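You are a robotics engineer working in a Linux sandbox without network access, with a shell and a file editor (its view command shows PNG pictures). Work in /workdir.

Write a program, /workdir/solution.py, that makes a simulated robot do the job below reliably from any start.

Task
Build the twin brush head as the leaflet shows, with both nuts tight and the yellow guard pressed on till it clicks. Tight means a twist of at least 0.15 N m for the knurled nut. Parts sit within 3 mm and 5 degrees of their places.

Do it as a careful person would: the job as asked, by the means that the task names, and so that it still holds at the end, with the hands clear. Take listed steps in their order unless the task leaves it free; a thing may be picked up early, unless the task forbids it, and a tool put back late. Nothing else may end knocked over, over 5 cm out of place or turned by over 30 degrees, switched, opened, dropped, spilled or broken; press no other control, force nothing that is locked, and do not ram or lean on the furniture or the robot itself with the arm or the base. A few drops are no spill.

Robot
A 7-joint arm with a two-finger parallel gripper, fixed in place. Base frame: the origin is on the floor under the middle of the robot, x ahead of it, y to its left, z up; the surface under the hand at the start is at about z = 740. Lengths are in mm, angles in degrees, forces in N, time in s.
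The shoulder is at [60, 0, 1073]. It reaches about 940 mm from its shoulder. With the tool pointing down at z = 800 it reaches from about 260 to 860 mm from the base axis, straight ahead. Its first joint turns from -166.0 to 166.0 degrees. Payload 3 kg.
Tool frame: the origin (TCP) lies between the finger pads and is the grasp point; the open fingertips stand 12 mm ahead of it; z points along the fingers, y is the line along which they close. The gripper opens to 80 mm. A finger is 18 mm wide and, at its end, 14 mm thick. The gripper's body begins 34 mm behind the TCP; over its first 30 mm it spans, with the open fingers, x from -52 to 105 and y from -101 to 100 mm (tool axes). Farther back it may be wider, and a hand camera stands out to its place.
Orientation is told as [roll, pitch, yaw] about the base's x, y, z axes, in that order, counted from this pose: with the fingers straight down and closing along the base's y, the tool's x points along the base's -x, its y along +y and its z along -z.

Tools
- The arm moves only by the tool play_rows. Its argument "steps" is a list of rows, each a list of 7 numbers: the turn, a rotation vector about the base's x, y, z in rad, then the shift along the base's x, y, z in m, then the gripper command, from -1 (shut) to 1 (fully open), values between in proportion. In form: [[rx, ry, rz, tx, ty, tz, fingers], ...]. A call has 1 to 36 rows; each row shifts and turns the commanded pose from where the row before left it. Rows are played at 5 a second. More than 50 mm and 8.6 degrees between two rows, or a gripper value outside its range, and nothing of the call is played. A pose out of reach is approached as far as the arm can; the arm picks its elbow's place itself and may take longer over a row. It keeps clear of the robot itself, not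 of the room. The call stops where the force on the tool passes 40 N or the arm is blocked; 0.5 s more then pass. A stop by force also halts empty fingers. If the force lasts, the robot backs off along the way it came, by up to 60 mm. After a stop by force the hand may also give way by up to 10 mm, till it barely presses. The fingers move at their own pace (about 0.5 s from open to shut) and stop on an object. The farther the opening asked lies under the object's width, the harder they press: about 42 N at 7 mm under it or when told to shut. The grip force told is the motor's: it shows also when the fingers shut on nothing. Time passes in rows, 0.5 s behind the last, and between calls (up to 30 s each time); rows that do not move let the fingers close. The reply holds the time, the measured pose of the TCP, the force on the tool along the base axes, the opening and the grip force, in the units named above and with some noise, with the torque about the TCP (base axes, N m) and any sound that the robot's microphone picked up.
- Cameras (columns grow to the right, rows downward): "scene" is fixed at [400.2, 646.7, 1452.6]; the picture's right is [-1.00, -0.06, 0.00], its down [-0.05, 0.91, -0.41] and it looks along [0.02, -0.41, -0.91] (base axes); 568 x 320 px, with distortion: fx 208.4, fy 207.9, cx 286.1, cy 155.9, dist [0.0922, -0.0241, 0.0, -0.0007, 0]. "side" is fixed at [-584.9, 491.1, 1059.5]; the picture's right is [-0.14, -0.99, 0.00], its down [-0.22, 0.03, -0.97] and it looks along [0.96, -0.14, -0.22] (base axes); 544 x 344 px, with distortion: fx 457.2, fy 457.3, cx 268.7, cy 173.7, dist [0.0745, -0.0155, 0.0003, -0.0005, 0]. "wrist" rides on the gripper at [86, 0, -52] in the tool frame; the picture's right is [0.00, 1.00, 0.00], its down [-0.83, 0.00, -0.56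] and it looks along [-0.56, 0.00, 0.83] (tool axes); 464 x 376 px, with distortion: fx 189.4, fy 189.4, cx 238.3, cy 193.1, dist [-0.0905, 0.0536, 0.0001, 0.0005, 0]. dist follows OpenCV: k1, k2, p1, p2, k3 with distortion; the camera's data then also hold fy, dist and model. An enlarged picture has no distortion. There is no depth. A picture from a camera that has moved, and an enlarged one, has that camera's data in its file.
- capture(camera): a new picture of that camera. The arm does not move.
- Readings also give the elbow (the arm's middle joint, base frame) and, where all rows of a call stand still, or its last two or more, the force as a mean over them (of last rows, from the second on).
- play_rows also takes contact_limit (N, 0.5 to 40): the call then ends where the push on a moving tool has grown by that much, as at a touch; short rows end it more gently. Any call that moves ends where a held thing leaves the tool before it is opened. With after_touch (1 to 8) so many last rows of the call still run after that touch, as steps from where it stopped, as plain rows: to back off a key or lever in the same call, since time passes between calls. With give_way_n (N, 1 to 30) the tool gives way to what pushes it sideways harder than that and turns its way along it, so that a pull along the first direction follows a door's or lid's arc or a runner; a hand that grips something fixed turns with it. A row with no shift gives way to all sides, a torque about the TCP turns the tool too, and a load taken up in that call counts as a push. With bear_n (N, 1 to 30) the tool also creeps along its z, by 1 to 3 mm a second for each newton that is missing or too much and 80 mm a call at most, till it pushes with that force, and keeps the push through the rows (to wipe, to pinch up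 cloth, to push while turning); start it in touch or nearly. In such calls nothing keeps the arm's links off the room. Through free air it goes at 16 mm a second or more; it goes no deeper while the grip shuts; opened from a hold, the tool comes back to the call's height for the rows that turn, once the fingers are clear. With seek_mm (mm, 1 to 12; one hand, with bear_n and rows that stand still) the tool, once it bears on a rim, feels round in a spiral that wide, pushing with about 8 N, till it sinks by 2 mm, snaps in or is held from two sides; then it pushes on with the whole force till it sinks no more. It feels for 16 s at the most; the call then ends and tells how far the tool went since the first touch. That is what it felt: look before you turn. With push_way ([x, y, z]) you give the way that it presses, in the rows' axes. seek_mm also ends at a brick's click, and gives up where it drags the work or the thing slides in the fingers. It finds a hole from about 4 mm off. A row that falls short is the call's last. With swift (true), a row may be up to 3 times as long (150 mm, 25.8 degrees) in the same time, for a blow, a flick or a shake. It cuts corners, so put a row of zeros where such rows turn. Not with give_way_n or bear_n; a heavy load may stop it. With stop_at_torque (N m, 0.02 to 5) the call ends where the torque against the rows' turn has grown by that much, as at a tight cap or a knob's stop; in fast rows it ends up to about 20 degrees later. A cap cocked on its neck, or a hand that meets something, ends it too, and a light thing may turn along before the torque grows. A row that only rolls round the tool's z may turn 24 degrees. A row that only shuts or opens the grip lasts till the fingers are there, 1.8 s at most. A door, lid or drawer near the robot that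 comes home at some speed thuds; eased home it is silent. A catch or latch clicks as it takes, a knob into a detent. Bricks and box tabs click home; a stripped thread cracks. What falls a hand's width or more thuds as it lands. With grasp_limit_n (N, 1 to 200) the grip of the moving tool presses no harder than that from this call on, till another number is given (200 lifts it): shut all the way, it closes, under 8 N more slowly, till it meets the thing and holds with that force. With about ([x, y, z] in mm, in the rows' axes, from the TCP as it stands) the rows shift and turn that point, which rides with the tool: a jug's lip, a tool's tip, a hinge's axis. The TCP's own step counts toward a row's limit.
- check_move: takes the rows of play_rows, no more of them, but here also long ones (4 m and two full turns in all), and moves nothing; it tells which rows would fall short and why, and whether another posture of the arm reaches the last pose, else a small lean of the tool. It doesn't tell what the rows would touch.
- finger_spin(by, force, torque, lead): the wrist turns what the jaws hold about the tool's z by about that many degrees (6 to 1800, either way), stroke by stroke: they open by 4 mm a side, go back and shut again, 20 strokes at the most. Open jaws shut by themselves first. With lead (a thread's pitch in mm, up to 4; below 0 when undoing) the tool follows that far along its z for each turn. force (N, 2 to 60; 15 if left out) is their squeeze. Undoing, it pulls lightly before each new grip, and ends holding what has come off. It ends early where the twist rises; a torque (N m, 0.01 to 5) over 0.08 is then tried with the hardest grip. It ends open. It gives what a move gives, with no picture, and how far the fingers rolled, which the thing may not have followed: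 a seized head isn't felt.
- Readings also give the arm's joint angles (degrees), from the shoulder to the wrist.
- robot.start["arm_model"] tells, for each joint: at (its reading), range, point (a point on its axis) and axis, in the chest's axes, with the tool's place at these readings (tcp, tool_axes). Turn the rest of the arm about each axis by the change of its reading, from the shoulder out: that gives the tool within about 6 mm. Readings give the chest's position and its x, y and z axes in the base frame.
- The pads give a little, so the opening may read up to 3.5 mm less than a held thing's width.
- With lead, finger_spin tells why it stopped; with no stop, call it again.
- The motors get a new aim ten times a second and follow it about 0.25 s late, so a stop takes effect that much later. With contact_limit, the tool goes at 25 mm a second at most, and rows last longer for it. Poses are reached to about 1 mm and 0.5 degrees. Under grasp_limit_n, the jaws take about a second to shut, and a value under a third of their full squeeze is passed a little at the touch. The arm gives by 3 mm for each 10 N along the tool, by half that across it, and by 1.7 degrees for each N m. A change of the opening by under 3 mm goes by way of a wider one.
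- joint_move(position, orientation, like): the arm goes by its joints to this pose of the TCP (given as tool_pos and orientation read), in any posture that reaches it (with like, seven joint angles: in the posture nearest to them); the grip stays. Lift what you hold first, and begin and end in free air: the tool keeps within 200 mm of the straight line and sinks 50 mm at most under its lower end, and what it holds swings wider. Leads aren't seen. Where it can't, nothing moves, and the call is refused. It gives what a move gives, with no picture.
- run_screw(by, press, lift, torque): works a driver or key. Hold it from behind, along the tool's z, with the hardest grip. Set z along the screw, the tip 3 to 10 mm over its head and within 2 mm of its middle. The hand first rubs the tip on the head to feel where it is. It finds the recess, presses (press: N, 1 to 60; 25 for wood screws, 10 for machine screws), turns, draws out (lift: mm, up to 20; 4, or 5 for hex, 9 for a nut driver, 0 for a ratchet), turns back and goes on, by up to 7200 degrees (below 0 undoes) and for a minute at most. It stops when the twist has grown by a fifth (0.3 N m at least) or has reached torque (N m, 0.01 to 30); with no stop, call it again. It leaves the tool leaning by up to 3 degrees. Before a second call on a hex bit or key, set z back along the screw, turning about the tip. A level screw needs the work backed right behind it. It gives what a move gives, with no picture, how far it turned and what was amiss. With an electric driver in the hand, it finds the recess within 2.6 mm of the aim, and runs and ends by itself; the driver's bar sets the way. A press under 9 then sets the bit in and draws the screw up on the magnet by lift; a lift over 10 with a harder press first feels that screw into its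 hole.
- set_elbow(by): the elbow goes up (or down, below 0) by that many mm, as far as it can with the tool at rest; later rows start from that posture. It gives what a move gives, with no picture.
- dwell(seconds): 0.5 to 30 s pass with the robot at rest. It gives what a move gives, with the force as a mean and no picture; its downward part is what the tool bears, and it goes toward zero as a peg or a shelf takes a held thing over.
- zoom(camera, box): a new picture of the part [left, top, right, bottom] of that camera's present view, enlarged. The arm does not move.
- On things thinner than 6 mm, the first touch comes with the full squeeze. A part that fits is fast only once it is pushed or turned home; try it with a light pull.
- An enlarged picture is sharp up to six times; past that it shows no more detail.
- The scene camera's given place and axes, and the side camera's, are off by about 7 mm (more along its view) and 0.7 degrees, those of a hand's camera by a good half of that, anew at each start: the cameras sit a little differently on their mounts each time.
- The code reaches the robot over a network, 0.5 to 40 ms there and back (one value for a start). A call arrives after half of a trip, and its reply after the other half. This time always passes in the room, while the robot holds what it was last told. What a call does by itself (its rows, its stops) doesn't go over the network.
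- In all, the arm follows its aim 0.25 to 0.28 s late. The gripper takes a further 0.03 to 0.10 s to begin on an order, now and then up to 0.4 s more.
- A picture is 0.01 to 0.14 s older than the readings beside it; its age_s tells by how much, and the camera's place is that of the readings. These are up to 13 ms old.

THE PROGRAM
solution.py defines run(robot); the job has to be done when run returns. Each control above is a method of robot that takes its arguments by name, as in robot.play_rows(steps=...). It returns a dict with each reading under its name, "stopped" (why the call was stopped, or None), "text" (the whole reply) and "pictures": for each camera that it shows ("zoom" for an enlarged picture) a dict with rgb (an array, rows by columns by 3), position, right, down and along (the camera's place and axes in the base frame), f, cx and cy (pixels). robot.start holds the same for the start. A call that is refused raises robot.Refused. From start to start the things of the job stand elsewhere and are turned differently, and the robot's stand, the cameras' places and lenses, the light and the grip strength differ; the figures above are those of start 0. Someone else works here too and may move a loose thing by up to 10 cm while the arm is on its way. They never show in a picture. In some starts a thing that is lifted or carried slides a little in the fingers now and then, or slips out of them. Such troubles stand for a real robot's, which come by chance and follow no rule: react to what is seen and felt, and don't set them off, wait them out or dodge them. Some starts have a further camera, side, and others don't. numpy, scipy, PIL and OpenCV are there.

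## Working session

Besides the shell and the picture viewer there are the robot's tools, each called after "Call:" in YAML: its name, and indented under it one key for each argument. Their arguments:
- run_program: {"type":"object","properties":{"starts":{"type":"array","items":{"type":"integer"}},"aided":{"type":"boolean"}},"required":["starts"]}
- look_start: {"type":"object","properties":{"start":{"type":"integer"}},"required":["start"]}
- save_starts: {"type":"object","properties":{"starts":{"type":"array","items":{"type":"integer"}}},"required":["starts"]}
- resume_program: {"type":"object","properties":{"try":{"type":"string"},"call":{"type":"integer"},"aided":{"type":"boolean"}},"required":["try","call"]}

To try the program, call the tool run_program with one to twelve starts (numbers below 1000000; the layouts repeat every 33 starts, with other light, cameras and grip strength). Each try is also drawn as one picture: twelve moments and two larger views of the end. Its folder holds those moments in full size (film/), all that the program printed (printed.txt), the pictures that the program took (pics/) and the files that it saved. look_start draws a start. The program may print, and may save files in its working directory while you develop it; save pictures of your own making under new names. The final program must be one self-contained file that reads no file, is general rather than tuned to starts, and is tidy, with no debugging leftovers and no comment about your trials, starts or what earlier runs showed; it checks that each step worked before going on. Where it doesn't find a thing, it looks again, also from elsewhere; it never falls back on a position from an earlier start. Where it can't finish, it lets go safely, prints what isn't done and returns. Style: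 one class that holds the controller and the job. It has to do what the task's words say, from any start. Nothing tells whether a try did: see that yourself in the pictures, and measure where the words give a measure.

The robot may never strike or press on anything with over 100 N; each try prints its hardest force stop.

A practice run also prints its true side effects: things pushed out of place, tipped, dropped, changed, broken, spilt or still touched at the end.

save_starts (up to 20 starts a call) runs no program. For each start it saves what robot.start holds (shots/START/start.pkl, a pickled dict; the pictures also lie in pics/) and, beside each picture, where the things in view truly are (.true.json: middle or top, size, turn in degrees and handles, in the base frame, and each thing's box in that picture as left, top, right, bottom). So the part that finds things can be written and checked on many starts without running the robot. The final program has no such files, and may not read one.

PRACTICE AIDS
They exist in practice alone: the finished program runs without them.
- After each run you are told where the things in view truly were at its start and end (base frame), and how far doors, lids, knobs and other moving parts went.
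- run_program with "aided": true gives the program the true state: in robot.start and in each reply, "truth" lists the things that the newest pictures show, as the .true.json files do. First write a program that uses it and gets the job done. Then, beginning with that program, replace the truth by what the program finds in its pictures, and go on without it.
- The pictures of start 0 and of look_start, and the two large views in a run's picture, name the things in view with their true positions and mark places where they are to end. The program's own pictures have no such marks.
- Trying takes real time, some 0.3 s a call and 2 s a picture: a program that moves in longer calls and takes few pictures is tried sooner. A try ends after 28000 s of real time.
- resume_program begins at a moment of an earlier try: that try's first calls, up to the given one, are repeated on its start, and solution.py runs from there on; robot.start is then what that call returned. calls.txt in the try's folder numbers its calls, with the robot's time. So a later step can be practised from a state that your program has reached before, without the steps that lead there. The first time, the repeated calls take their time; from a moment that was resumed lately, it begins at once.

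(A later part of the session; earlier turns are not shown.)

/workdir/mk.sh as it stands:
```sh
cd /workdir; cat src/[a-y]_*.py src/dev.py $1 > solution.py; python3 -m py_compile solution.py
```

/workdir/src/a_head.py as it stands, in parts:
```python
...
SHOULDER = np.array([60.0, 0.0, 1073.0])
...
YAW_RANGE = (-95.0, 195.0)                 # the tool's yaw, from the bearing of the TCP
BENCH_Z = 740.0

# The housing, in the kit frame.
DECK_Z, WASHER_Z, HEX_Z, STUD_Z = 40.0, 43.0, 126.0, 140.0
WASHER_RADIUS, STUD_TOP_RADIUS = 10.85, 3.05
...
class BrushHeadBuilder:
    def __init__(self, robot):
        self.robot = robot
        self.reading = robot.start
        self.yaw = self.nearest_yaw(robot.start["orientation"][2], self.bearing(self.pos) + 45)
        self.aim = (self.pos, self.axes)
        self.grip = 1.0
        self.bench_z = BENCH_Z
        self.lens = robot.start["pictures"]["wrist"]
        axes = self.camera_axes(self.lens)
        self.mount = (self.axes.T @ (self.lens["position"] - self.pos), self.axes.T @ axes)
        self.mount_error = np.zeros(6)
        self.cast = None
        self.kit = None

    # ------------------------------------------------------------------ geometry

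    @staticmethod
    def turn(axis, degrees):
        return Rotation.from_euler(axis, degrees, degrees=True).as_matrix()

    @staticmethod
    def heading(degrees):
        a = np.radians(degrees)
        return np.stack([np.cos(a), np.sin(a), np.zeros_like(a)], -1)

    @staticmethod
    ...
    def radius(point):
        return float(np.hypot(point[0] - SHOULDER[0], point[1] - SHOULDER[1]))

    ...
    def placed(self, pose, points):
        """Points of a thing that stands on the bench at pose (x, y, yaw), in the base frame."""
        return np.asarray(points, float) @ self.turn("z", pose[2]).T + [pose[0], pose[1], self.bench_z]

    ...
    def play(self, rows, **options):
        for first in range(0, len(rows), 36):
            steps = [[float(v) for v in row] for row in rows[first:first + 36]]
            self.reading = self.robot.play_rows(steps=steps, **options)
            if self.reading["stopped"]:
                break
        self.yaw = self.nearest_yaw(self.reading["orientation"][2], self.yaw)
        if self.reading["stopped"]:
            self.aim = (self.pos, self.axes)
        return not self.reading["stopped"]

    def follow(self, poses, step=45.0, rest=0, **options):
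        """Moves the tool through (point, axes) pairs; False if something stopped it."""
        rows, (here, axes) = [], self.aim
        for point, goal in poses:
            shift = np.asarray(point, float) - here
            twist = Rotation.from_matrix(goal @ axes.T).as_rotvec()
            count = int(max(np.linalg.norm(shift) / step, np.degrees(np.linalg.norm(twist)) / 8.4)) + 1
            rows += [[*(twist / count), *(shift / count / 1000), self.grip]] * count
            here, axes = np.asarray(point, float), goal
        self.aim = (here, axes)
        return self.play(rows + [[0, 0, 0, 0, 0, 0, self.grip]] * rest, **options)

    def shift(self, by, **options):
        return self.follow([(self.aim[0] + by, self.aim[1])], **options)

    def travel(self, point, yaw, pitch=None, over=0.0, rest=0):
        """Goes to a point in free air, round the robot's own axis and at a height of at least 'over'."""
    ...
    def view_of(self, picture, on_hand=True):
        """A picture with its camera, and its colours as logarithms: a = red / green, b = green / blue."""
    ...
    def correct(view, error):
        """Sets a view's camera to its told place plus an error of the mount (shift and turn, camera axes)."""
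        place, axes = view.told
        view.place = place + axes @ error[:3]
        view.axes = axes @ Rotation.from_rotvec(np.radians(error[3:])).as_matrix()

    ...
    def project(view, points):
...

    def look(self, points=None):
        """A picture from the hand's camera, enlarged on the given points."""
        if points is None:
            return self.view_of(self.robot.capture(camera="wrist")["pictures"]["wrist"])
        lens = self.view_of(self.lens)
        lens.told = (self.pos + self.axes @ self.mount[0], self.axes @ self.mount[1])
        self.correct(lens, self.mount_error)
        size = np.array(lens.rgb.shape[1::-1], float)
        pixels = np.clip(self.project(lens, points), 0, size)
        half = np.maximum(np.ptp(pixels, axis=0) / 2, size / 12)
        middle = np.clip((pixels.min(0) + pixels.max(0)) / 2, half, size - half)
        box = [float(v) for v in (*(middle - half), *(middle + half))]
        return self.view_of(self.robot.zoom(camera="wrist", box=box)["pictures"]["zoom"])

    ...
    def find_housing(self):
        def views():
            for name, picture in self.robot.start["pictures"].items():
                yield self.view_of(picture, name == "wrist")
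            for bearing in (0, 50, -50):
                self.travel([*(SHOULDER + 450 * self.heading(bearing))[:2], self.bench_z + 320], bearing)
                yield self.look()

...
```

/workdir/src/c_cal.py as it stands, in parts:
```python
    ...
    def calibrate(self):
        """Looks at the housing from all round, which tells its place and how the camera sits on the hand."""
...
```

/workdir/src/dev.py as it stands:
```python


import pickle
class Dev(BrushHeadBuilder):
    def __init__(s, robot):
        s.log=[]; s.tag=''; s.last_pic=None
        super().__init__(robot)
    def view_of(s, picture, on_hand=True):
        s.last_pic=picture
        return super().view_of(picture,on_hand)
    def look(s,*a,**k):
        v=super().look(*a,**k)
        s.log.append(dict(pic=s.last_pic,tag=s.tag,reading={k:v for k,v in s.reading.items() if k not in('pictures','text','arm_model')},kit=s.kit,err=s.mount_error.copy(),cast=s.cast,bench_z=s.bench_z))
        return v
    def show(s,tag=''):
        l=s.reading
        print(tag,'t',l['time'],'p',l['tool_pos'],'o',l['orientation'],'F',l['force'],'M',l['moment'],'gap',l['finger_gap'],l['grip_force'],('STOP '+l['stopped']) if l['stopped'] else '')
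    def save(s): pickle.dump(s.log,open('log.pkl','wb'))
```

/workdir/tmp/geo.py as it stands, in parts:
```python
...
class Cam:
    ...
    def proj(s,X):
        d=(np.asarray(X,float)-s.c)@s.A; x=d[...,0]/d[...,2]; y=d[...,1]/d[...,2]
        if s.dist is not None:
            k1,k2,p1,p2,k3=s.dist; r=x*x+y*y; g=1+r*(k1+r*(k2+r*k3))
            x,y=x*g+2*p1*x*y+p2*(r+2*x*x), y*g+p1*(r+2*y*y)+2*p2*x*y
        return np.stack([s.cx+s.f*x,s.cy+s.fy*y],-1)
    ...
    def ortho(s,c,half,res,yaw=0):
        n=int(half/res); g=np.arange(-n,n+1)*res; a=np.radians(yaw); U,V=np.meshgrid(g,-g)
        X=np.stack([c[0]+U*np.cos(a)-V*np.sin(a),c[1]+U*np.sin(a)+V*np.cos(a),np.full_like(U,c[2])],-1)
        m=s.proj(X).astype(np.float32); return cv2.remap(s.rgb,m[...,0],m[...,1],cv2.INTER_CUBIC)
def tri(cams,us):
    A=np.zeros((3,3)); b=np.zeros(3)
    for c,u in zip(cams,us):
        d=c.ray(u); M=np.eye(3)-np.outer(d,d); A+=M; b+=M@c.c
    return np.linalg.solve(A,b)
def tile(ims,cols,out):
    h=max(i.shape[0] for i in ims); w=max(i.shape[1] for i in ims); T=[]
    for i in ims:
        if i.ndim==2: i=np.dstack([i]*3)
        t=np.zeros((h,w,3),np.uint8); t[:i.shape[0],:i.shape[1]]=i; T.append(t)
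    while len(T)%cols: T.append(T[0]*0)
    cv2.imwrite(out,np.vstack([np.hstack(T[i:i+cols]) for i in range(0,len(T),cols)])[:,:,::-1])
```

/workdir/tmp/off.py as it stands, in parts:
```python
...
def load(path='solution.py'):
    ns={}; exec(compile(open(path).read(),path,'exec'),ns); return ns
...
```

Call:
run_program:
  starts: [0]
  aided: true

```text
start 0: the program ran to its end; ended at 218 s after 134 calls; force stops 0; side effects: none; picture: runs/009_start0/film.png
truly, at the start (base frame, mm): steel wire wheel middle [23.0, 580.0, 747.0], turned -136.0 degrees; spacer collar middle [429.0, 182.0, 747.0], turned -4.0 degrees; steel wire wheel middle [224.0, 395.0, 747.0], turned 24.0 degrees; spacer collar middle [348.0, 198.0, 747.0], turned -101.0 degrees; brass wire wheel middle [115.0, 681.0, 747.0], turned -138.0 degrees; spacer collar middle [438.0, 250.0, 747.0], turned -146.0 degrees; brass wire wheel middle [185.0, 632.0, 747.0], turned -20.0 degrees; spacer collar middle [343.0, 293.0, 747.0], turned -55.0 degrees; red nylon wheel middle [248.0, 730.0, 747.0], turned -158.0 degrees; spacer collar middle [345.0, 641.0, 747.0], turned -31.0 degrees; red nylon wheel middle [87.0, 519.0, 747.0], turned -81.0 degrees; spacer collar middle [488.0, 527.0, 747.0], turned -72.0 degrees; guide roller middle [539.0, 152.0, 760.0], turned -11.0 degrees; guide roller middle [295.0, 268.0, 760.0], turned -34.0 degrees; knurled nut middle [648.0, 341.0, 750.0], turned 88.0 degrees; knurled nut middle [215.0, 500.0, 750.0], turned 135.0 degrees
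truly, at the end (base frame, mm): steel wire wheel middle [23.0, 580.0, 747.0], turned -136.0 degrees; spacer collar middle [329.0, 527.0, 790.0], turned -105.0 degrees; steel wire wheel middle [229.0, 387.0, 747.0], turned -31.0 degrees; spacer collar middle [348.0, 198.0, 747.0], turned -101.0 degrees; brass wire wheel middle [115.0, 681.0, 747.0], turned -138.0 degrees; spacer collar middle [438.0, 250.0, 747.0], turned -146.0 degrees; brass wire wheel middle [185.0, 632.0, 747.0], turned -20.0 degrees; spacer collar middle [343.0, 293.0, 747.0], turned -55.0 degrees; red nylon wheel middle [248.0, 730.0, 747.0], turned -158.0 degrees; spacer collar middle [345.0, 641.0, 747.0], turned -31.0 degrees; red nylon wheel middle [87.0, 519.0, 747.0], turned -81.0 degrees; spacer collar middle [488.0, 527.0, 747.0], turned -72.0 degrees; guide roller middle [539.0, 152.0, 760.0], turned -11.0 degrees; guide roller middle [295.0, 268.0, 760.0], turned -34.0 degrees; knurled nut middle [648.0, 341.0, 750.0], turned 88.0 degrees; knurled nut middle [215.0, 500.0, 750.0], turned 135.0 degrees
[ 0.16  0.2  -0.69] 3.9 end [-0.27 -0.06 14.01] 3.9 F [0.84 0.62 0.2 ] [0.0, 0.0, 0.02] None
hand [329.71 526.99 902.77] [-1.75 -0.22  2.53] [ 0.02  0.86 -0.57] 0.9583333333333334
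(0, 0, -4) start [-0.21 -0.2   0.28] -3.9 end [ 0.1  -0.24 14.08] -3.9 F [-0.33  0.13  0.7 ] [-0.01, 0.0, -0.01] None
hand [329.52 526.13 901.5 ] [-1.62 -0.12  2.4 ] [ 0.05  0.99 -0.5 ] 0.96875
(0, 0, 8) start [-0.58  0.01 -0.04] 7.8 end [-0.05  0.03 12.76] 7.8 F [ 0.09  0.04 -2.3 ] [0.01, -0.02, -0.02] None
hand [330.02 525.93 902.16] [-1.75 -0.3   2.34] [-0.13  0.88 -0.76] 0.9479166666666666
(0, 0, 15) start [-0.1  -0.12 -0.1 ] 14.6 end [-0.43  0.03  5.2 ] 14.6 F [-0.31  1.1  -0.5 ] [0.0, 0.03, 0.0] stopped in row 14: the force on the tool changed by as much as was ask
hand [329.3  526.06 901.57] [-1.33 -0.48  2.53] [ 0.1   0.91 -0.6 ] 0.96875
(0, 0, 0) start [-0.3  -0.08 -0.21] 0.0 end [0.03 0.22 5.99] 0.0 F [ 0.71 -1.05  1.6 ] [-0.01, 0.01, 0.0] stopped in row 13: the force on the tool changed by as much as was ask
hand [329.52 527.96 902.8 ] [-1.6  -0.29  2.6 ] [ 0.26  0.92 -0.42] 0.96875
deep t 215.7 p [327.9, 526.5, 845.2] o [0.3, -0.1, 15.8] F [-0.8, 0.1, 1.5] M [-0.05, -0.05, 0.01] gap 22.8 41.8 STOP stopped in row 20: the force on the tool changed by as much as was asked; the commanded pose now lies on the row's line, as far along as the tool got
time: 215.7
tool_pos: [327.9, 526.5, 845.2]
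orientation: [0.3, -0.1, 15.8]
force: [-0.8, 0.1, 1.5]
moment: [-0.05, -0.05, 0.01]
finger_gap: 22.8
grip_force: 41.8
joint angles: [37.9, 29.2, 25.1, 118.1, -20.0, 36.5, 60.6]
elbow: [211.6, 161.8, 1310.3]
joints allow a turn about the tool's z of: [110.0, -290.0]
chest position: [0.0, 0.2, 1073.0]
chest axes: [[1.0, 0.0, 0.0], [0.0, 1.0, 0.0], [0.0, 0.0, 1.0]]
stopped in row 20: the force on the tool changed by as much as was asked; the commanded pose now lies on the row's line, as far along as the tool got
time: 216.8
tool_pos: [328.9, 527.3, 845.2]
orientation: [0.3, -0.1, 15.8]
force: [0.7, 0.1, -0.2]
mean force: [-0.03, -0.12, 0.23]
moment: [0.01, -0.03, -0.02]
finger_gap: 44.0
grip_force: 0.1
joint angles: [38.0, 29.4, 25.0, 117.8, -20.0, 36.7, 60.5]
elbow: [211.2, 161.5, 1313.3]
joints allow a turn about the tool's z of: [110.0, -290.0]
chest position: [0.0, 0.2, 1073.0]
chest axes: [[1.0, 0.0, 0.0], [0.0, 1.0, 0.0], [0.0, 0.0, 1.0]]
[{'name': 'spacer collar', 'centre': [329.0, 527.0, 790.0], 'size': [24.0, 24.0, 14.0], 'yaw': -105.0, 'tilt': 0, 'foot_top_z': [783.0, 797.0]}]
```

```bash
cd /workdir; cat $(ls -d runs/* | tail -1)/printed.txt | head -42
```

```text
[346.89 509.14 315.2 ] 739.8563581030199 [-1.89 -0.94  3.57  0.36  0.26 -0.28] 0.6964285714285714
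touch t 37.8 p [329.5, 524.9, 891.4] o [0.1, 0.2, 45.6] F [-0.5, 0.1, 0.7] M [0.0, 0.01, 0.0] gap 0.1 32.2 STOP stopped in row 15: the force on the tool changed by as much as was asked; the commanded pose now lies on the row's line, as far along as the tool got
 t 39.0 p [329.6, 524.9, 891.4] o [0.1, 0.2, 45.6] F [0.6, 0.0, -0.3] M [0.01, 0.0, 0.05] gap 0.1 32.4 
touch t 44.7 p [364.8, 492.0, 891.5] o [0.0, -0.1, 44.8] F [-0.1, -0.1, 0.3] M [0.0, 0.01, -0.02] gap 0.1 32.4 STOP stopped in row 16: the force on the tool changed by as much as was asked; the commanded pose now lies on the row's line, as far along as the tool got
 t 45.8 p [364.9, 492.1, 891.5] o [0.0, -0.1, 44.8] F [0.3, 1.2, -0.4] M [0.03, 0.0, 0.04] gap 0.1 32.1 
touch t 51.9 p [255.4, 416.8, 752.5] o [-0.3, 0.0, 45.2] F [0.1, -0.2, 1.0] M [0.0, 0.0, 0.0] gap 0.1 32.2 STOP stopped in row 12: the force on the tool changed by as much as was asked; the commanded pose now lies on the row's line, as far along as the tool got
 t 53.0 p [255.5, 416.9, 752.5] o [-0.3, 0.0, 45.2] F [0.3, 0.0, 0.1] M [0.02, 0.02, -0.01] gap 0.1 32.3 
table [429.82 182.3  754.  ] 0.9270833333333334
table [428.93 181.65 754.  ] 0.9583333333333334
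table [429.17 182.43 754.  ] 1.0
shut t 71.6 p [429.5, 180.9, 757.1] o [0.1, -0.2, 116.6] F [0.6, 0.3, 0.4] M [0.01, 0.0, -0.02] gap 22.8 41.6 
hand [429.17 182.04 754.65] [-1.16 -0.22  2.46] [-0.06  0.14 -0.27] 0.9583333333333334
hand [329.84 526.38 914.  ] [-1.76 -0.29  2.41] [ 0.04  0.45 -0.52] 0.9791666666666666
(0, 0, 0) start [-0.32  0.12 -1.73] 0.6 end [-0.16 -0.46 11.17] 0.2 F [-0.04 -0.22  0.6 ] [0.0, -0.02, 0.01] None
hand [329.38 527.07 905.52] [-1.63 -0.4   2.28] [ 0.28  0.35 -0.24] 0.9479166666666666
(1, 0, 0) start [ 1.81  0.66 -0.07] 0.5 end [ 0.54 -0.01 12.53] 0.5 F [-4.55 -0.43 -0.3 ] [0.03, -0.04, 0.01] None
hand [328.13 526.25 906.24] [-2.01 -0.01  2.66] [ 0.22  0.21 -0.42] 0.9479166666666666
(-1, 0, 0) start [-1.24  0.62  0.01] 0.3 end [-0.3   0.57 13.51] 0.3 F [ 0.23 -3.05 -0.2 ] [0.0, 0.02, -0.02] None
hand [330.44 528.02 906.52] [-1.73 -0.27  2.47] [ 0.21  0.26 -0.42] 0.9583333333333334
(0, 1, 0) start [-0.04  1.14 -3.27] 0.3 end [-0.35  0.01  8.83] 0.3 F [0.1  0.03 1.  ] [-0.01, 0.02, 0.01] None
hand [329.72 527.54 906.47] [-1.59 -0.31  2.23] [ 0.24  0.43 -0.4 ] 0.9479166666666666
(0, -1, 0) start [ 0.3  -1.13 -3.81] 0.3 end [-0.03 -0.71  8.99] 0.3 F [-1.75  3.66  0.2 ] [0.05, 0.0, 0.01] None
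hand [329.37 525.22 907.13] [-1.67 -0.26  2.27] [ 0.29  0.34 -0.38] 0.9479166666666666
(1.7, 0, 0) start [ 1.66 -0.27 -0.67] 0.3 end [ 0.5  -0.59 11.63] 0.3 F [-5.45  1.29 -1.5 ] [0.04, -0.05, 0.0] None
hand [328.36 525.06 908.01] [-2.05 -0.33  2.39] [ 0.31  0.09 -0.35] 0.96875
(-1.7, 0, 0) start [-1.88 -0.18 -0.85] 0.3 end [-1.38 -0.14  5.25] 0.3 F [ 1.74 -0.66 -1.3 ] [-0.03, 0.04, -0.02] stopped in row 15: the force on the tool changed by as much as was ask
hand [331.38 526.13 901.64] [-1.72 -0.47  2.16] [ 0.22  0.84 -0.43] 0.96875
(0, 0, 4) start [ 0.16  0.2  -0.69] 3.9 end [-0.27 -0.06 14.01] 3.9 F [0.84 0.62 0.2 ] [0.0, 0.0, 0.02] None
hand [329.71 526.99 902.77] [-1.75 -0.22  2.53] [ 0.02  0.86 -0.57] 0.9583333333333334
(0, 0, -4) start [-0.21 -0.2   0.28] -3.9 end [ 0.1  -0.24 14.08] -3.9 F [-0.33  0.13  0.7 ] [-0.01, 0.0, -0.01] None
hand [329.52 526.13 901.5 ] [-1.62 -0.12  2.4 ] [ 0.05  0.99 -0.5 ] 0.96875
(0, 0, 8) start [-0.58  0.01 -0.04] 7.8 end [-0.05  0.03 12.76] 7.8 F [ 0.09  0.04 -2.3 ] [0.01, -0.02, -0.02] None
hand [330.02 525.93 902.16] [-1.75 -0.3   2.34] [-0.13  0.88 -0.76] 0.9479166666666666
(0, 0, 15) start [-0.1  -0.12 -0.1 ] 14.6 end [-0.43  0.03  5.2 ] 14.6 F [-0.31  1.1  -0.5 ] [0.0, 0.03, 0.0] stopped in row 14: the force on the tool changed by as much as was ask
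hand [329.3  526.06 901.57] [-1.33 -0.48  2.53] [ 0.1   0.91 -0.6 ] 0.96875
(0, 0, 0) start [-0.3  -0.08 -0.21] 0.0 end [0.03 0.22 5.99] 0.0 F [ 0.71 -1.05  1.6 ] [-0.01, 0.01, 0.0] stopped in row 13: the force on the tool changed by as much as was ask
hand [329.52 527.96 902.8 ] [-1.6  -0.29  2.6 ] [ 0.26  0.92 -0.42] 0.96875
deep t 215.7 p [327.9, 526.5, 845.2] o [0.3, -0.1, 15.8] F [-0.8, 0.1, 1.5] M [-0.05, -0.05, 0.01] gap 22.8 41.8 STOP stopped in row 20: the force on the tool changed by as much as was asked; the commanded pose now lies on the row's line, as far along as the tool got
time: 215.7
tool_pos: [327.9, 526.5, 845.2]
orientation: [0.3, -0.1, 15.8]
force: [-0.8, 0.1, 1.5]
```

```bash
cd /workdir; python3 - <<'E'
import sys; sys.path.insert(0,'tmp')
from geo import *
L=pickle.load(open('runs/006_start0/log.pkl','rb'))
x=np.array([-1.9,-1.3,4.1,.33,.3,-.3])
C=[Cam(l,x) for l in L if l['tag']=='guard']
def u(x,y,i): return np.array([x-544*i,y-760.])
P={'h1':[(1,768,877),(2,1255,995),(3,1763,902)],'h2':[(1,802,1017),(2,1360,895),(3,1912,945)]}
P={'h1':[(1,768,877),(2,1360,895),(3,1912,945)],'h2':[(1,802,1017),(2,1255,995),(3,1763,902)],
'c1':[(0,117,940),(1,786,870),(2,1445,942),(3,1968,1056)],'c2':[(0,428,1022),(2,1222,1127),(3,1663,979)],'w1':[(0,127,866),(1,857,853),(2,1482,988),(3,1947,1102)]}
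Q={}
for k,v in P.items():
    X=Q[k]=tri([C[i] for i,_,_ in v],[u(a,b,i) for i,a,b in v]); print(k,X.round(1),[np.round(C[i].proj(X)-u(a,b,i),1) for i,a,b in v])
o=(Q['h1']+Q['h2'])/2; e=Q['h1']-Q['h2']; a=np.degrees(np.arctan2(e[1],e[0])); print(o,a,np.linalg.norm(e))
for k,X in Q.items(): print(k,Rot.from_euler('z',-a,degrees=True).apply(X-[o[0],o[1],740]).round(1))
ims=[]
for z in (o[2],Q['c1'][2]):
  for c in C:
    im=c.ortho([o[0],o[1],z],75,1/3,a)
    for k in range(-70,71,10):
        cv2.line(im,(225+3*k,0),(225+3*k,8),(255,0,0)); cv2.line(im,(0,225+3*k),(8,225+3*k),(255,0,0))
    ims.append(im)
tile(ims,4,'tmp/a.png')
E
```

```text
h1 [521.9 363.4 747.9] [array([-0.3,  0.3]), array([ 0.6, -0.3]), array([-0.5, -0. ])]
h2 [591.7 402.6 748.2] [array([-0.2, -0.4]), array([-0.5,  0. ]), array([-0.2,  0.5])]
c1 [498.4 362.9 835.4] [array([-0.4, -3. ]), array([-4.6, -0.1]), array([-2.2,  0.6]), array([-0.8,  2.3])]
c2 [604.5 422.5 835.6] [array([-0.5, -0.2]), array([-0.9, -1.2]), array([-1. ,  1.8])]
w1 [486.5 384.1 835.1] [array([0.9, 0.7]), array([-1.9, -2.5]), array([-0.6, -0.3]), array([-1.5,  1.6])]
[556.79611108 383.02709747 748.08691509] -150.6568687985954 79.9794122301935
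h1 [40.  -0.   7.9]
h2 [-40.   -0.    8.2]
c1 [ 60.7 -11.   95.4]
c2 [-60.9 -11.   95.6]
w1 [ 60.8 -35.4  95.1]
```

View /workdir/tmp/a.png

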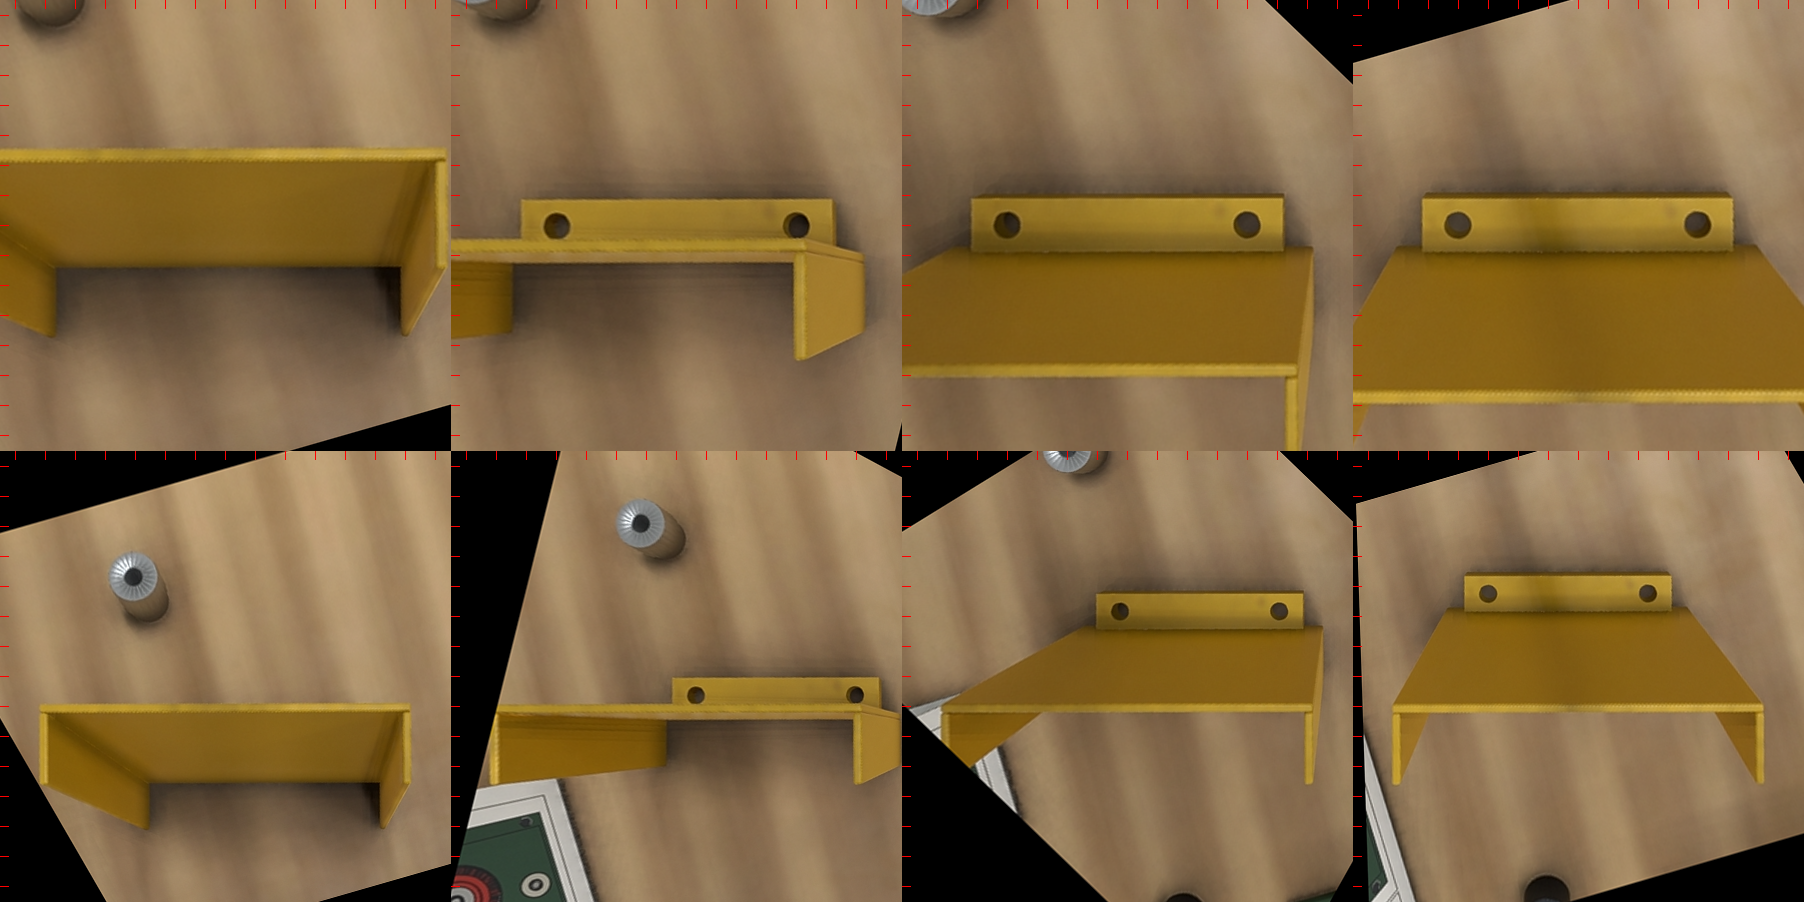

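```bash
cd /workdir; python3 - <<'E'
s=open('src/a_head.py').read()
s=s.replace('''        self.aim = (self.pos, self.axes)
        self.grip = 1.0
''','''        self.grip = 1.0
''',1)
s=s.replace('''        if self.reading["stopped"]:
            self.aim = (self.pos, self.axes)
''','',1)
s=s.replace('''        rows, (here, axes) = [], self.aim
''','''        rows, here, axes = [], self.pos, self.axes
''',1)
s=s.replace('''        self.aim = (here, axes)
''','',1)
s=s.replace('''self.follow([(self.aim[0] + by, self.aim[1])], **options)''','''self.follow([(self.pos + by, self.axes)], **options)''',1)
s=s.replace('''40.0, 43.0, 126.0, 140.0''','''39.6, 42.7, 125.0, 139.3''',1)
a=s.index('    def look(self'); e=s.index('    @staticmethod\n    def ramp')
s=s[:a]+'''    def enlarged(self, box=OPEN_FIELD):
        """A picture from the hand's camera of a box given as shares of its width and height."""
        box = np.tile(self.lens["rgb"].shape[1::-1], 2) * np.asarray(box, float)
        return self.view_of(self.robot.zoom(camera="wrist", box=box.tolist())["pictures"]["zoom"])

    def look(self, points):
        """A picture from the hand's camera, enlarged on the given points."""
        lens = self.view_of(self.lens)
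        lens.told = (self.pos + self.axes @ self.mount[0], self.axes @ self.mount[1])
        self.correct(lens, self.mount_error)
        shares = np.clip(self.project(lens, points) / lens.rgb.shape[1::-1], 0, 1)
        half = np.maximum(np.ptp(shares, axis=0) / 2, 1 / 12)
        middle = np.clip((shares.min(0) + shares.max(0)) / 2, half, 1 - half)
        return self.enlarged([*(middle - half), *(middle + half)])

'''+s[e:]
s=s.replace('''BENCH_Z = 740.0
''','''OPEN_FIELD = (0.18, 0.0, 0.84, 0.66)       # what the hand's camera sees past the fingers, in shares of its picture
BENCH_Z = 740.0
''',1)
s=s.replace('yield self.look()','yield self.enlarged((0, 0, 1, 1))')
open('src/a_head.py','w').write(s)
s=open('src/dev.py').read()
s=s.replace('def look(s','def enlarged(s').replace('super().look(','super().enlarged(')
open('src/dev.py','w').write(s)
E
cat > src/e_survey.py <<'E'

    # ------------------------------------------------------------------ the bench

    def look_down_on(self, target):
        """A wide picture of the bench round a point, from as nearly above it as the arm reaches."""
        bearing = self.bearing(target)
        distance = np.clip(self.radius(target) + 55, 420, 700)
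        pitch = 16 - np.degrees(np.arctan2(self.radius(target) + 68 - distance, 320))
        point = SHOULDER + distance * self.heading(bearing)
        self.travel([point[0], point[1], self.bench_z + 255], bearing, float(np.clip(pitch, -5, 35)), rest=2)
        return self.enlarged()

    def survey_views(self, offset=0.0):
        spots = [(x, -190) for x in range(-340, 500, 195)] + [(x, 20) for x in range(440, -400, -195)]
        return [self.look_down_on(self.placed(self.kit, [x + offset, y + offset / 2, 0])) for x, y in spots]
E
cat > tmp/x4.py <<'E'
def run(robot):
    b=Dev(robot); np.set_printoptions(suppress=True,precision=2)
    try:
        b.tag='find'; b.find_housing(); b.tag='cal'; b.calibrate(); print(b.kit,b.bench_z,b.mount_error,b.quality)
        b.tag='survey'; b.survey_views()
    finally: b.save()
E
sh mk.sh tmp/x4.py
```

```text
(no output)
```

Call:
run_program:
  starts: [3,6,9,10,12,14]

```text
start 3: the program ran to its end; ended at 52 s after 36 calls; force stops 0; side effects: none; picture: runs/010_start3/film.png
truly, at the start (base frame, mm): steel wire wheel middle [179.0, 551.0, 747.0], turned 159.0 degrees; spacer collar middle [363.0, 283.0, 747.0], turned -7.0 degrees; steel wire wheel middle [73.0, 477.0, 747.0], turned 102.0 degrees; spacer collar middle [317.0, 318.0, 747.0], turned 132.0 degrees; brass wire wheel middle [212.0, 404.0, 747.0], turned 125.0 degrees; spacer collar middle [744.0, 432.0, 747.0], turned 140.0 degrees; brass wire wheel middle [86.0, 631.0, 747.0], turned -58.0 degrees; spacer collar middle [373.0, 331.0, 747.0], turned 57.0 degrees; red nylon wheel middle [99.0, 349.0, 747.0], turned -118.0 degrees; spacer collar middle [424.0, 309.0, 747.0], turned 116.0 degrees; red nylon wheel middle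 [341.0, 658.0, 747.0], turned -163.0 degrees; spacer collar middle [478.0, 623.0, 747.0], turned -125.0 degrees; guide roller middle [427.0, 599.0, 760.0], turned -119.0 degrees; guide roller middle [553.0, 599.0, 760.0], turned 71.0 degrees; knurled nut middle [633.0, 658.0, 750.0], turned 168.0 degrees; knurled nut middle [438.0, 359.0, 750.0], turned -44.0 degrees
truly, at the end (base frame, mm): steel wire wheel middle [179.0, 551.0, 747.0], turned 159.0 degrees; spacer collar middle [363.0, 283.0, 747.0], turned -7.0 degrees; steel wire wheel middle [73.0, 477.0, 747.0], turned 102.0 degrees; spacer collar middle [317.0, 318.0, 747.0], turned 132.0 degrees; brass wire wheel middle [212.0, 404.0, 747.0], turned 125.0 degrees; spacer collar middle [744.0, 432.0, 747.0], turned 140.0 degrees; brass wire wheel middle [86.0, 631.0, 747.0], turned -58.0 degrees; spacer collar middle [373.0, 331.0, 747.0], turned 57.0 degrees; red nylon wheel middle [99.0, 349.0, 747.0], turned -118.0 degrees; spacer collar middle [424.0, 309.0, 747.0], turned 116.0 degrees; red nylon wheel middle [341.0, 658.0, 747.0], turned -163.0 degrees; spacer collar middle [478.0, 623.0, 747.0], turned -125.0 degrees; guide roller middle [427.0, 599.0, 760.0], turned -119.0 degrees; guide roller middle [553.0, 599.0, 760.0], turned 71.0 degrees; knurled nut middle [633.0, 658.0, 750.0], turned 168.0 degrees; knurled nut middle [438.0, 359.0, 750.0], turned -44.0 degrees
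[384.75 504.91   0.04] 740.4324023602064 [ 2.75 -1.86  1.22 -0.26  0.07 -0.27] 0.7142857142857143

start 6: the program ran to its end; ended at 54 s after 36 calls; force stops 0; side effects: none; picture: runs/010_start6/film.png
truly, at the start (base frame, mm): steel wire wheel middle [370.0, -171.0, 747.0], turned -45.0 degrees; spacer collar middle [460.0, -497.0, 747.0], turned -92.0 degrees; steel wire wheel middle [772.0, -234.0, 747.0], turned -53.0 degrees; spacer collar middle [341.0, -551.0, 747.0], turned 125.0 degrees; brass wire wheel middle [596.0, -239.0, 747.0], turned -52.0 degrees; spacer collar middle [206.0, -286.0, 747.0], turned -171.0 degrees; brass wire wheel middle [487.0, -23.0, 747.0], turned -121.0 degrees; spacer collar middle [168.0, -449.0, 747.0], turned -157.0 degrees; red nylon wheel middle [664.0, -130.0, 747.0], turned -31.0 degrees; spacer collar middle [524.0, -396.0, 747.0], turned 44.0 degrees; red nylon wheel middle [297.0, -400.0, 747.0], turned -80.0 degrees; spacer collar middle [117.0, -484.0, 747.0], turned -178.0 degrees; guide roller middle [251.0, -494.0, 760.0], turned -24.0 degrees; guide roller middle [218.0, -521.0, 760.0], turned 130.0 degrees; knurled nut middle [322.0, -296.0, 750.0], turned 125.0 degrees; knurled nut middle [217.0, -349.0, 750.0], turned 52.0 degrees
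truly, at the end (base frame, mm): steel wire wheel middle [370.0, -171.0, 747.0], turned -45.0 degrees; spacer collar middle [460.0, -497.0, 747.0], turned -92.0 degrees; steel wire wheel middle [772.0, -234.0, 747.0], turned -53.0 degrees; spacer collar middle [341.0, -551.0, 747.0], turned 125.0 degrees; brass wire wheel middle [596.0, -239.0, 747.0], turned -52.0 degrees; spacer collar middle [206.0, -286.0, 747.0], turned -171.0 degrees; brass wire wheel middle [487.0, -23.0, 747.0], turned -121.0 degrees; spacer collar middle [168.0, -449.0, 747.0], turned -157.0 degrees; red nylon wheel middle [664.0, -130.0, 747.0], turned -31.0 degrees; spacer collar middle [524.0, -396.0, 747.0], turned 44.0 degrees; red nylon wheel middle [297.0, -400.0, 747.0], turned -80.0 degrees; spacer collar middle [117.0, -484.0, 747.0], turned -178.0 degrees; guide roller middle [251.0, -494.0, 760.0], turned -24.0 degrees; guide roller middle [218.0, -521.0, 760.0], turned 130.0 degrees; knurled nut middle [322.0, -296.0, 750.0], turned 125.0 degrees; knurled nut middle [217.0, -349.0, 750.0], turned 52.0 degrees
[ 438.38 -346.73  225.19] 740.3508859520285 [ 1.42 -0.36 -5.91 -0.22 -0.27 -0.09] 0.7212301587301587

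start 9: the program ran to its end; ended at 55 s after 36 calls; force stops 0; side effects: none; picture: runs/010_start9/film.png
truly, at the start (base frame, mm): steel wire wheel middle [211.0, 409.0, 747.0], turned -145.0 degrees; spacer collar middle [323.0, 447.0, 747.0], turned -13.0 degrees; steel wire wheel middle [68.0, 439.0, 747.0], turned 115.0 degrees; spacer collar middle [365.0, 137.0, 747.0], turned -147.0 degrees; brass wire wheel middle [143.0, 548.0, 747.0], turned 39.0 degrees; spacer collar middle [609.0, 313.0, 747.0], turned 31.0 degrees; brass wire wheel middle [354.0, 633.0, 747.0], turned 33.0 degrees; spacer collar middle [637.0, 69.0, 747.0], turned -106.0 degrees; red nylon wheel middle [259.0, 589.0, 747.0], turned 48.0 degrees; spacer collar middle [351.0, 279.0, 747.0], turned 95.0 degrees; red nylon wheel middle [255.0, 300.0, 747.0], turned 56.0 degrees; spacer collar middle [506.0, 222.0, 747.0], turned 1.0 degrees; guide roller middle [789.0, 280.0, 760.0], turned 35.0 degrees; guide roller middle [492.0, 47.0, 760.0], turned -158.0 degrees; knurled nut middle [766.0, 230.0, 750.0], turned 151.0 degrees; knurled nut middle [370.0, 200.0, 750.0], turned 136.0 degrees
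truly, at the end (base frame, mm): steel wire wheel middle [211.0, 409.0, 747.0], turned -145.0 degrees; spacer collar middle [323.0, 447.0, 747.0], turned -13.0 degrees; steel wire wheel middle [68.0, 439.0, 747.0], turned 115.0 degrees; spacer collar middle [365.0, 137.0, 747.0], turned -147.0 degrees; brass wire wheel middle [143.0, 548.0, 747.0], turned 39.0 degrees; spacer collar middle [609.0, 313.0, 747.0], turned 31.0 degrees; brass wire wheel middle [354.0, 633.0, 747.0], turned 33.0 degrees; spacer collar middle [637.0, 69.0, 747.0], turned -106.0 degrees; red nylon wheel middle [259.0, 589.0, 747.0], turned 48.0 degrees; spacer collar middle [351.0, 279.0, 747.0], turned 95.0 degrees; red nylon wheel middle [255.0, 300.0, 747.0], turned 56.0 degrees; spacer collar middle [506.0, 222.0, 747.0], turned 1.0 degrees; guide roller middle [789.0, 280.0, 760.0], turned 35.0 degrees; guide roller middle [492.0, 47.0, 760.0], turned -158.0 degrees; knurled nut middle [766.0, 230.0, 750.0], turned 151.0 degrees; knurled nut middle [370.0, 200.0, 750.0], turned 136.0 degrees
[416.95 368.14 315.09] 740.535321694302 [-1.32 -3.03 -4.84  0.09  0.21  0.35] 0.7321428571428571

start 10: the program ran to its end; ended at 55 s after 36 calls; force stops 0; side effects: none; picture: runs/010_start10/film.png
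truly, at the start (base frame, mm): steel wire wheel middle [637.0, 109.0, 747.0], turned 156.0 degrees; spacer collar middle [326.0, -516.0, 747.0], turned 110.0 degrees; steel wire wheel middle [524.0, 101.0, 747.0], turned -68.0 degrees; spacer collar middle [402.0, -273.0, 747.0], turned 149.0 degrees; brass wire wheel middle [354.0, 66.0, 747.0], turned 6.0 degrees; spacer collar middle [457.0, -73.0, 747.0], turned -88.0 degrees; brass wire wheel middle [452.0, 201.0, 747.0], turned -76.0 degrees; spacer collar middle [314.0, -13.0, 747.0], turned -5.0 degrees; red nylon wheel middle [467.0, 5.0, 747.0], turned -180.0 degrees; spacer collar middle [648.0, -438.0, 747.0], turned -159.0 degrees; red nylon wheel middle [610.0, -23.0, 747.0], turned -26.0 degrees; spacer collar middle [620.0, -174.0, 747.0], turned -147.0 degrees; guide roller middle [601.0, -251.0, 760.0], turned 62.0 degrees; guide roller middle [585.0, -561.0, 760.0], turned 117.0 degrees; knurled nut middle [326.0, -453.0, 750.0], turned 150.0 degrees; knurled nut middle [480.0, -505.0, 750.0], turned 161.0 degrees
truly, at the end (base frame, mm): steel wire wheel middle [637.0, 109.0, 747.0], turned 156.0 degrees; spacer collar middle [326.0, -516.0, 747.0], turned 110.0 degrees; steel wire wheel middle [524.0, 101.0, 747.0], turned -68.0 degrees; spacer collar middle [402.0, -273.0, 747.0], turned 149.0 degrees; brass wire wheel middle [354.0, 66.0, 747.0], turned 6.0 degrees; spacer collar middle [457.0, -73.0, 747.0], turned -88.0 degrees; brass wire wheel middle [452.0, 201.0, 747.0], turned -76.0 degrees; spacer collar middle [314.0, -13.0, 747.0], turned -5.0 degrees; red nylon wheel middle [467.0, 5.0, 747.0], turned -180.0 degrees; spacer collar middle [648.0, -438.0, 747.0], turned -159.0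 degrees; red nylon wheel middle [610.0, -23.0, 747.0], turned -26.0 degrees; spacer collar middle [620.0, -174.0, 747.0], turned -147.0 degrees; guide roller middle [601.0, -251.0, 760.0], turned 62.0 degrees; guide roller middle [585.0, -561.0, 760.0], turned 117.0 degrees; knurled nut middle [326.0, -453.0, 750.0], turned 150.0 degrees; knurled nut middle [480.0, -505.0, 750.0], turned 161.0 degrees
[ 505.15 -185.77  270.1 ] 740.7910301845577 [ 0.78  0.36  2.52 -0.18 -0.38 -0.12] 0.7202380952380952

start 12: the program ran to its end; ended at 55 s after 36 calls; force stops 0; side effects: none; picture: runs/010_start12/film.png
truly, at the start (base frame, mm): steel wire wheel middle [451.0, 357.0, 747.0], turned -157.0 degrees; spacer collar middle [648.0, -146.0, 747.0], turned 116.0 degrees; steel wire wheel middle [662.0, 356.0, 747.0], turned -177.0 degrees; spacer collar middle [660.0, 127.0, 747.0], turned -180.0 degrees; brass wire wheel middle [390.0, 472.0, 747.0], turned 13.0 degrees; spacer collar middle [440.0, -89.0, 747.0], turned 58.0 degrees; brass wire wheel middle [548.0, 474.0, 747.0], turned -103.0 degrees; spacer collar middle [561.0, 34.0, 747.0], turned -21.0 degrees; red nylon wheel middle [348.0, 363.0, 747.0], turned 52.0 degrees; spacer collar middle [412.0, 28.0, 747.0], turned -90.0 degrees; red nylon wheel middle [568.0, 350.0, 747.0], turned 65.0 degrees; spacer collar middle [628.0, 13.0, 747.0], turned -69.0 degrees; guide roller middle [383.0, 78.0, 760.0], turned 67.0 degrees; guide roller middle [417.0, -34.0, 760.0], turned 101.0 degrees; knurled nut middle [578.0, -146.0, 750.0], turned 70.0 degrees; knurled nut middle [570.0, -86.0, 750.0], turned 114.0 degrees
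truly, at the end (base frame, mm): steel wire wheel middle [451.0, 357.0, 747.0], turned -157.0 degrees; spacer collar middle [648.0, -146.0, 747.0], turned 116.0 degrees; steel wire wheel middle [662.0, 356.0, 747.0], turned -177.0 degrees; spacer collar middle [660.0, 127.0, 747.0], turned -180.0 degrees; brass wire wheel middle [390.0, 472.0, 747.0], turned 13.0 degrees; spacer collar middle [440.0, -89.0, 747.0], turned 58.0 degrees; brass wire wheel middle [548.0, 474.0, 747.0], turned -103.0 degrees; spacer collar middle [561.0, 34.0, 747.0], turned -21.0 degrees; red nylon wheel middle [348.0, 363.0, 747.0], turned 52.0 degrees; spacer collar middle [412.0, 28.0, 747.0], turned -90.0 degrees; red nylon wheel middle [568.0, 350.0, 747.0], turned 65.0 degrees; spacer collar middle [628.0, 13.0, 747.0], turned -69.0 degrees; guide roller middle [383.0, 78.0, 760.0], turned 67.0 degrees; guide roller middle [417.0, -34.0, 760.0], turned 101.0 degrees; knurled nut middle [578.0, -146.0, 750.0], turned 70.0 degrees; knurled nut middle [570.0, -86.0, 750.0], turned 114.0 degrees
[554.6  214.59 269.97] 740.4269896348239 [-0.72  5.04 -3.14 -0.11  0.39  0.51] 0.7390873015873016

start 14: the program ran to its end; ended at 54 s after 36 calls; force stops 0; side effects: none; picture: runs/010_start14/film.png
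truly, at the start (base frame, mm): steel wire wheel middle [195.0, 791.0, 747.0], turned 79.0 degrees; spacer collar middle [276.0, 325.0, 747.0], turned -119.0 degrees; steel wire wheel middle [255.0, 416.0, 747.0], turned 158.0 degrees; spacer collar middle [481.0, 99.0, 747.0], turned 170.0 degrees; brass wire wheel middle [21.0, 734.0, 747.0], turned -32.0 degrees; spacer collar middle [300.0, 258.0, 747.0], turned -19.0 degrees; brass wire wheel middle [41.0, 628.0, 747.0], turned 175.0 degrees; spacer collar middle [455.0, 184.0, 747.0], turned 64.0 degrees; red nylon wheel middle [157.0, 592.0, 747.0], turned 134.0 degrees; spacer collar middle [154.0, 466.0, 747.0], turned 142.0 degrees; red nylon wheel middle [351.0, 677.0, 747.0], turned 48.0 degrees; spacer collar middle [668.0, 375.0, 747.0], turned 149.0 degrees; guide roller middle [553.0, 333.0, 760.0], turned -69.0 degrees; guide roller middle [184.0, 375.0, 760.0], turned -160.0 degrees; knurled nut middle [591.0, 439.0, 750.0], turned 155.0 degrees; knurled nut middle [372.0, 317.0, 750.0], turned -89.0 degrees
truly, at the end (base frame, mm): steel wire wheel middle [195.0, 791.0, 747.0], turned 79.0 degrees; spacer collar middle [276.0, 325.0, 747.0], turned -119.0 degrees; steel wire wheel middle [255.0, 416.0, 747.0], turned 158.0 degrees; spacer collar middle [481.0, 99.0, 747.0], turned 170.0 degrees; brass wire wheel middle [21.0, 734.0, 747.0], turned -32.0 degrees; spacer collar middle [300.0, 258.0, 747.0], turned -19.0 degrees; brass wire wheel middle [41.0, 628.0, 747.0], turned 175.0 degrees; spacer collar middle [455.0, 184.0, 747.0], turned 64.0 degrees; red nylon wheel middle [157.0, 592.0, 747.0], turned 134.0 degrees; spacer collar middle [154.0, 466.0, 747.0], turned 142.0 degrees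; red nylon wheel middle [351.0, 677.0, 747.0], turned 48.0 degrees; spacer collar middle [668.0, 375.0, 747.0], turned 149.0 degrees; guide roller middle [553.0, 333.0, 760.0], turned -69.0 degrees; guide roller middle [184.0, 375.0, 760.0], turned -160.0 degrees; knurled nut middle [591.0, 439.0, 750.0], turned 155.0 degrees; knurled nut middle [372.0, 317.0, 750.0], turned -89.0 degrees
[310.72 544.72 314.95] 740.2685380832504 [ 4.59 -0.47  5.79  0.14 -0.4   0.01] 0.6944444444444444
```

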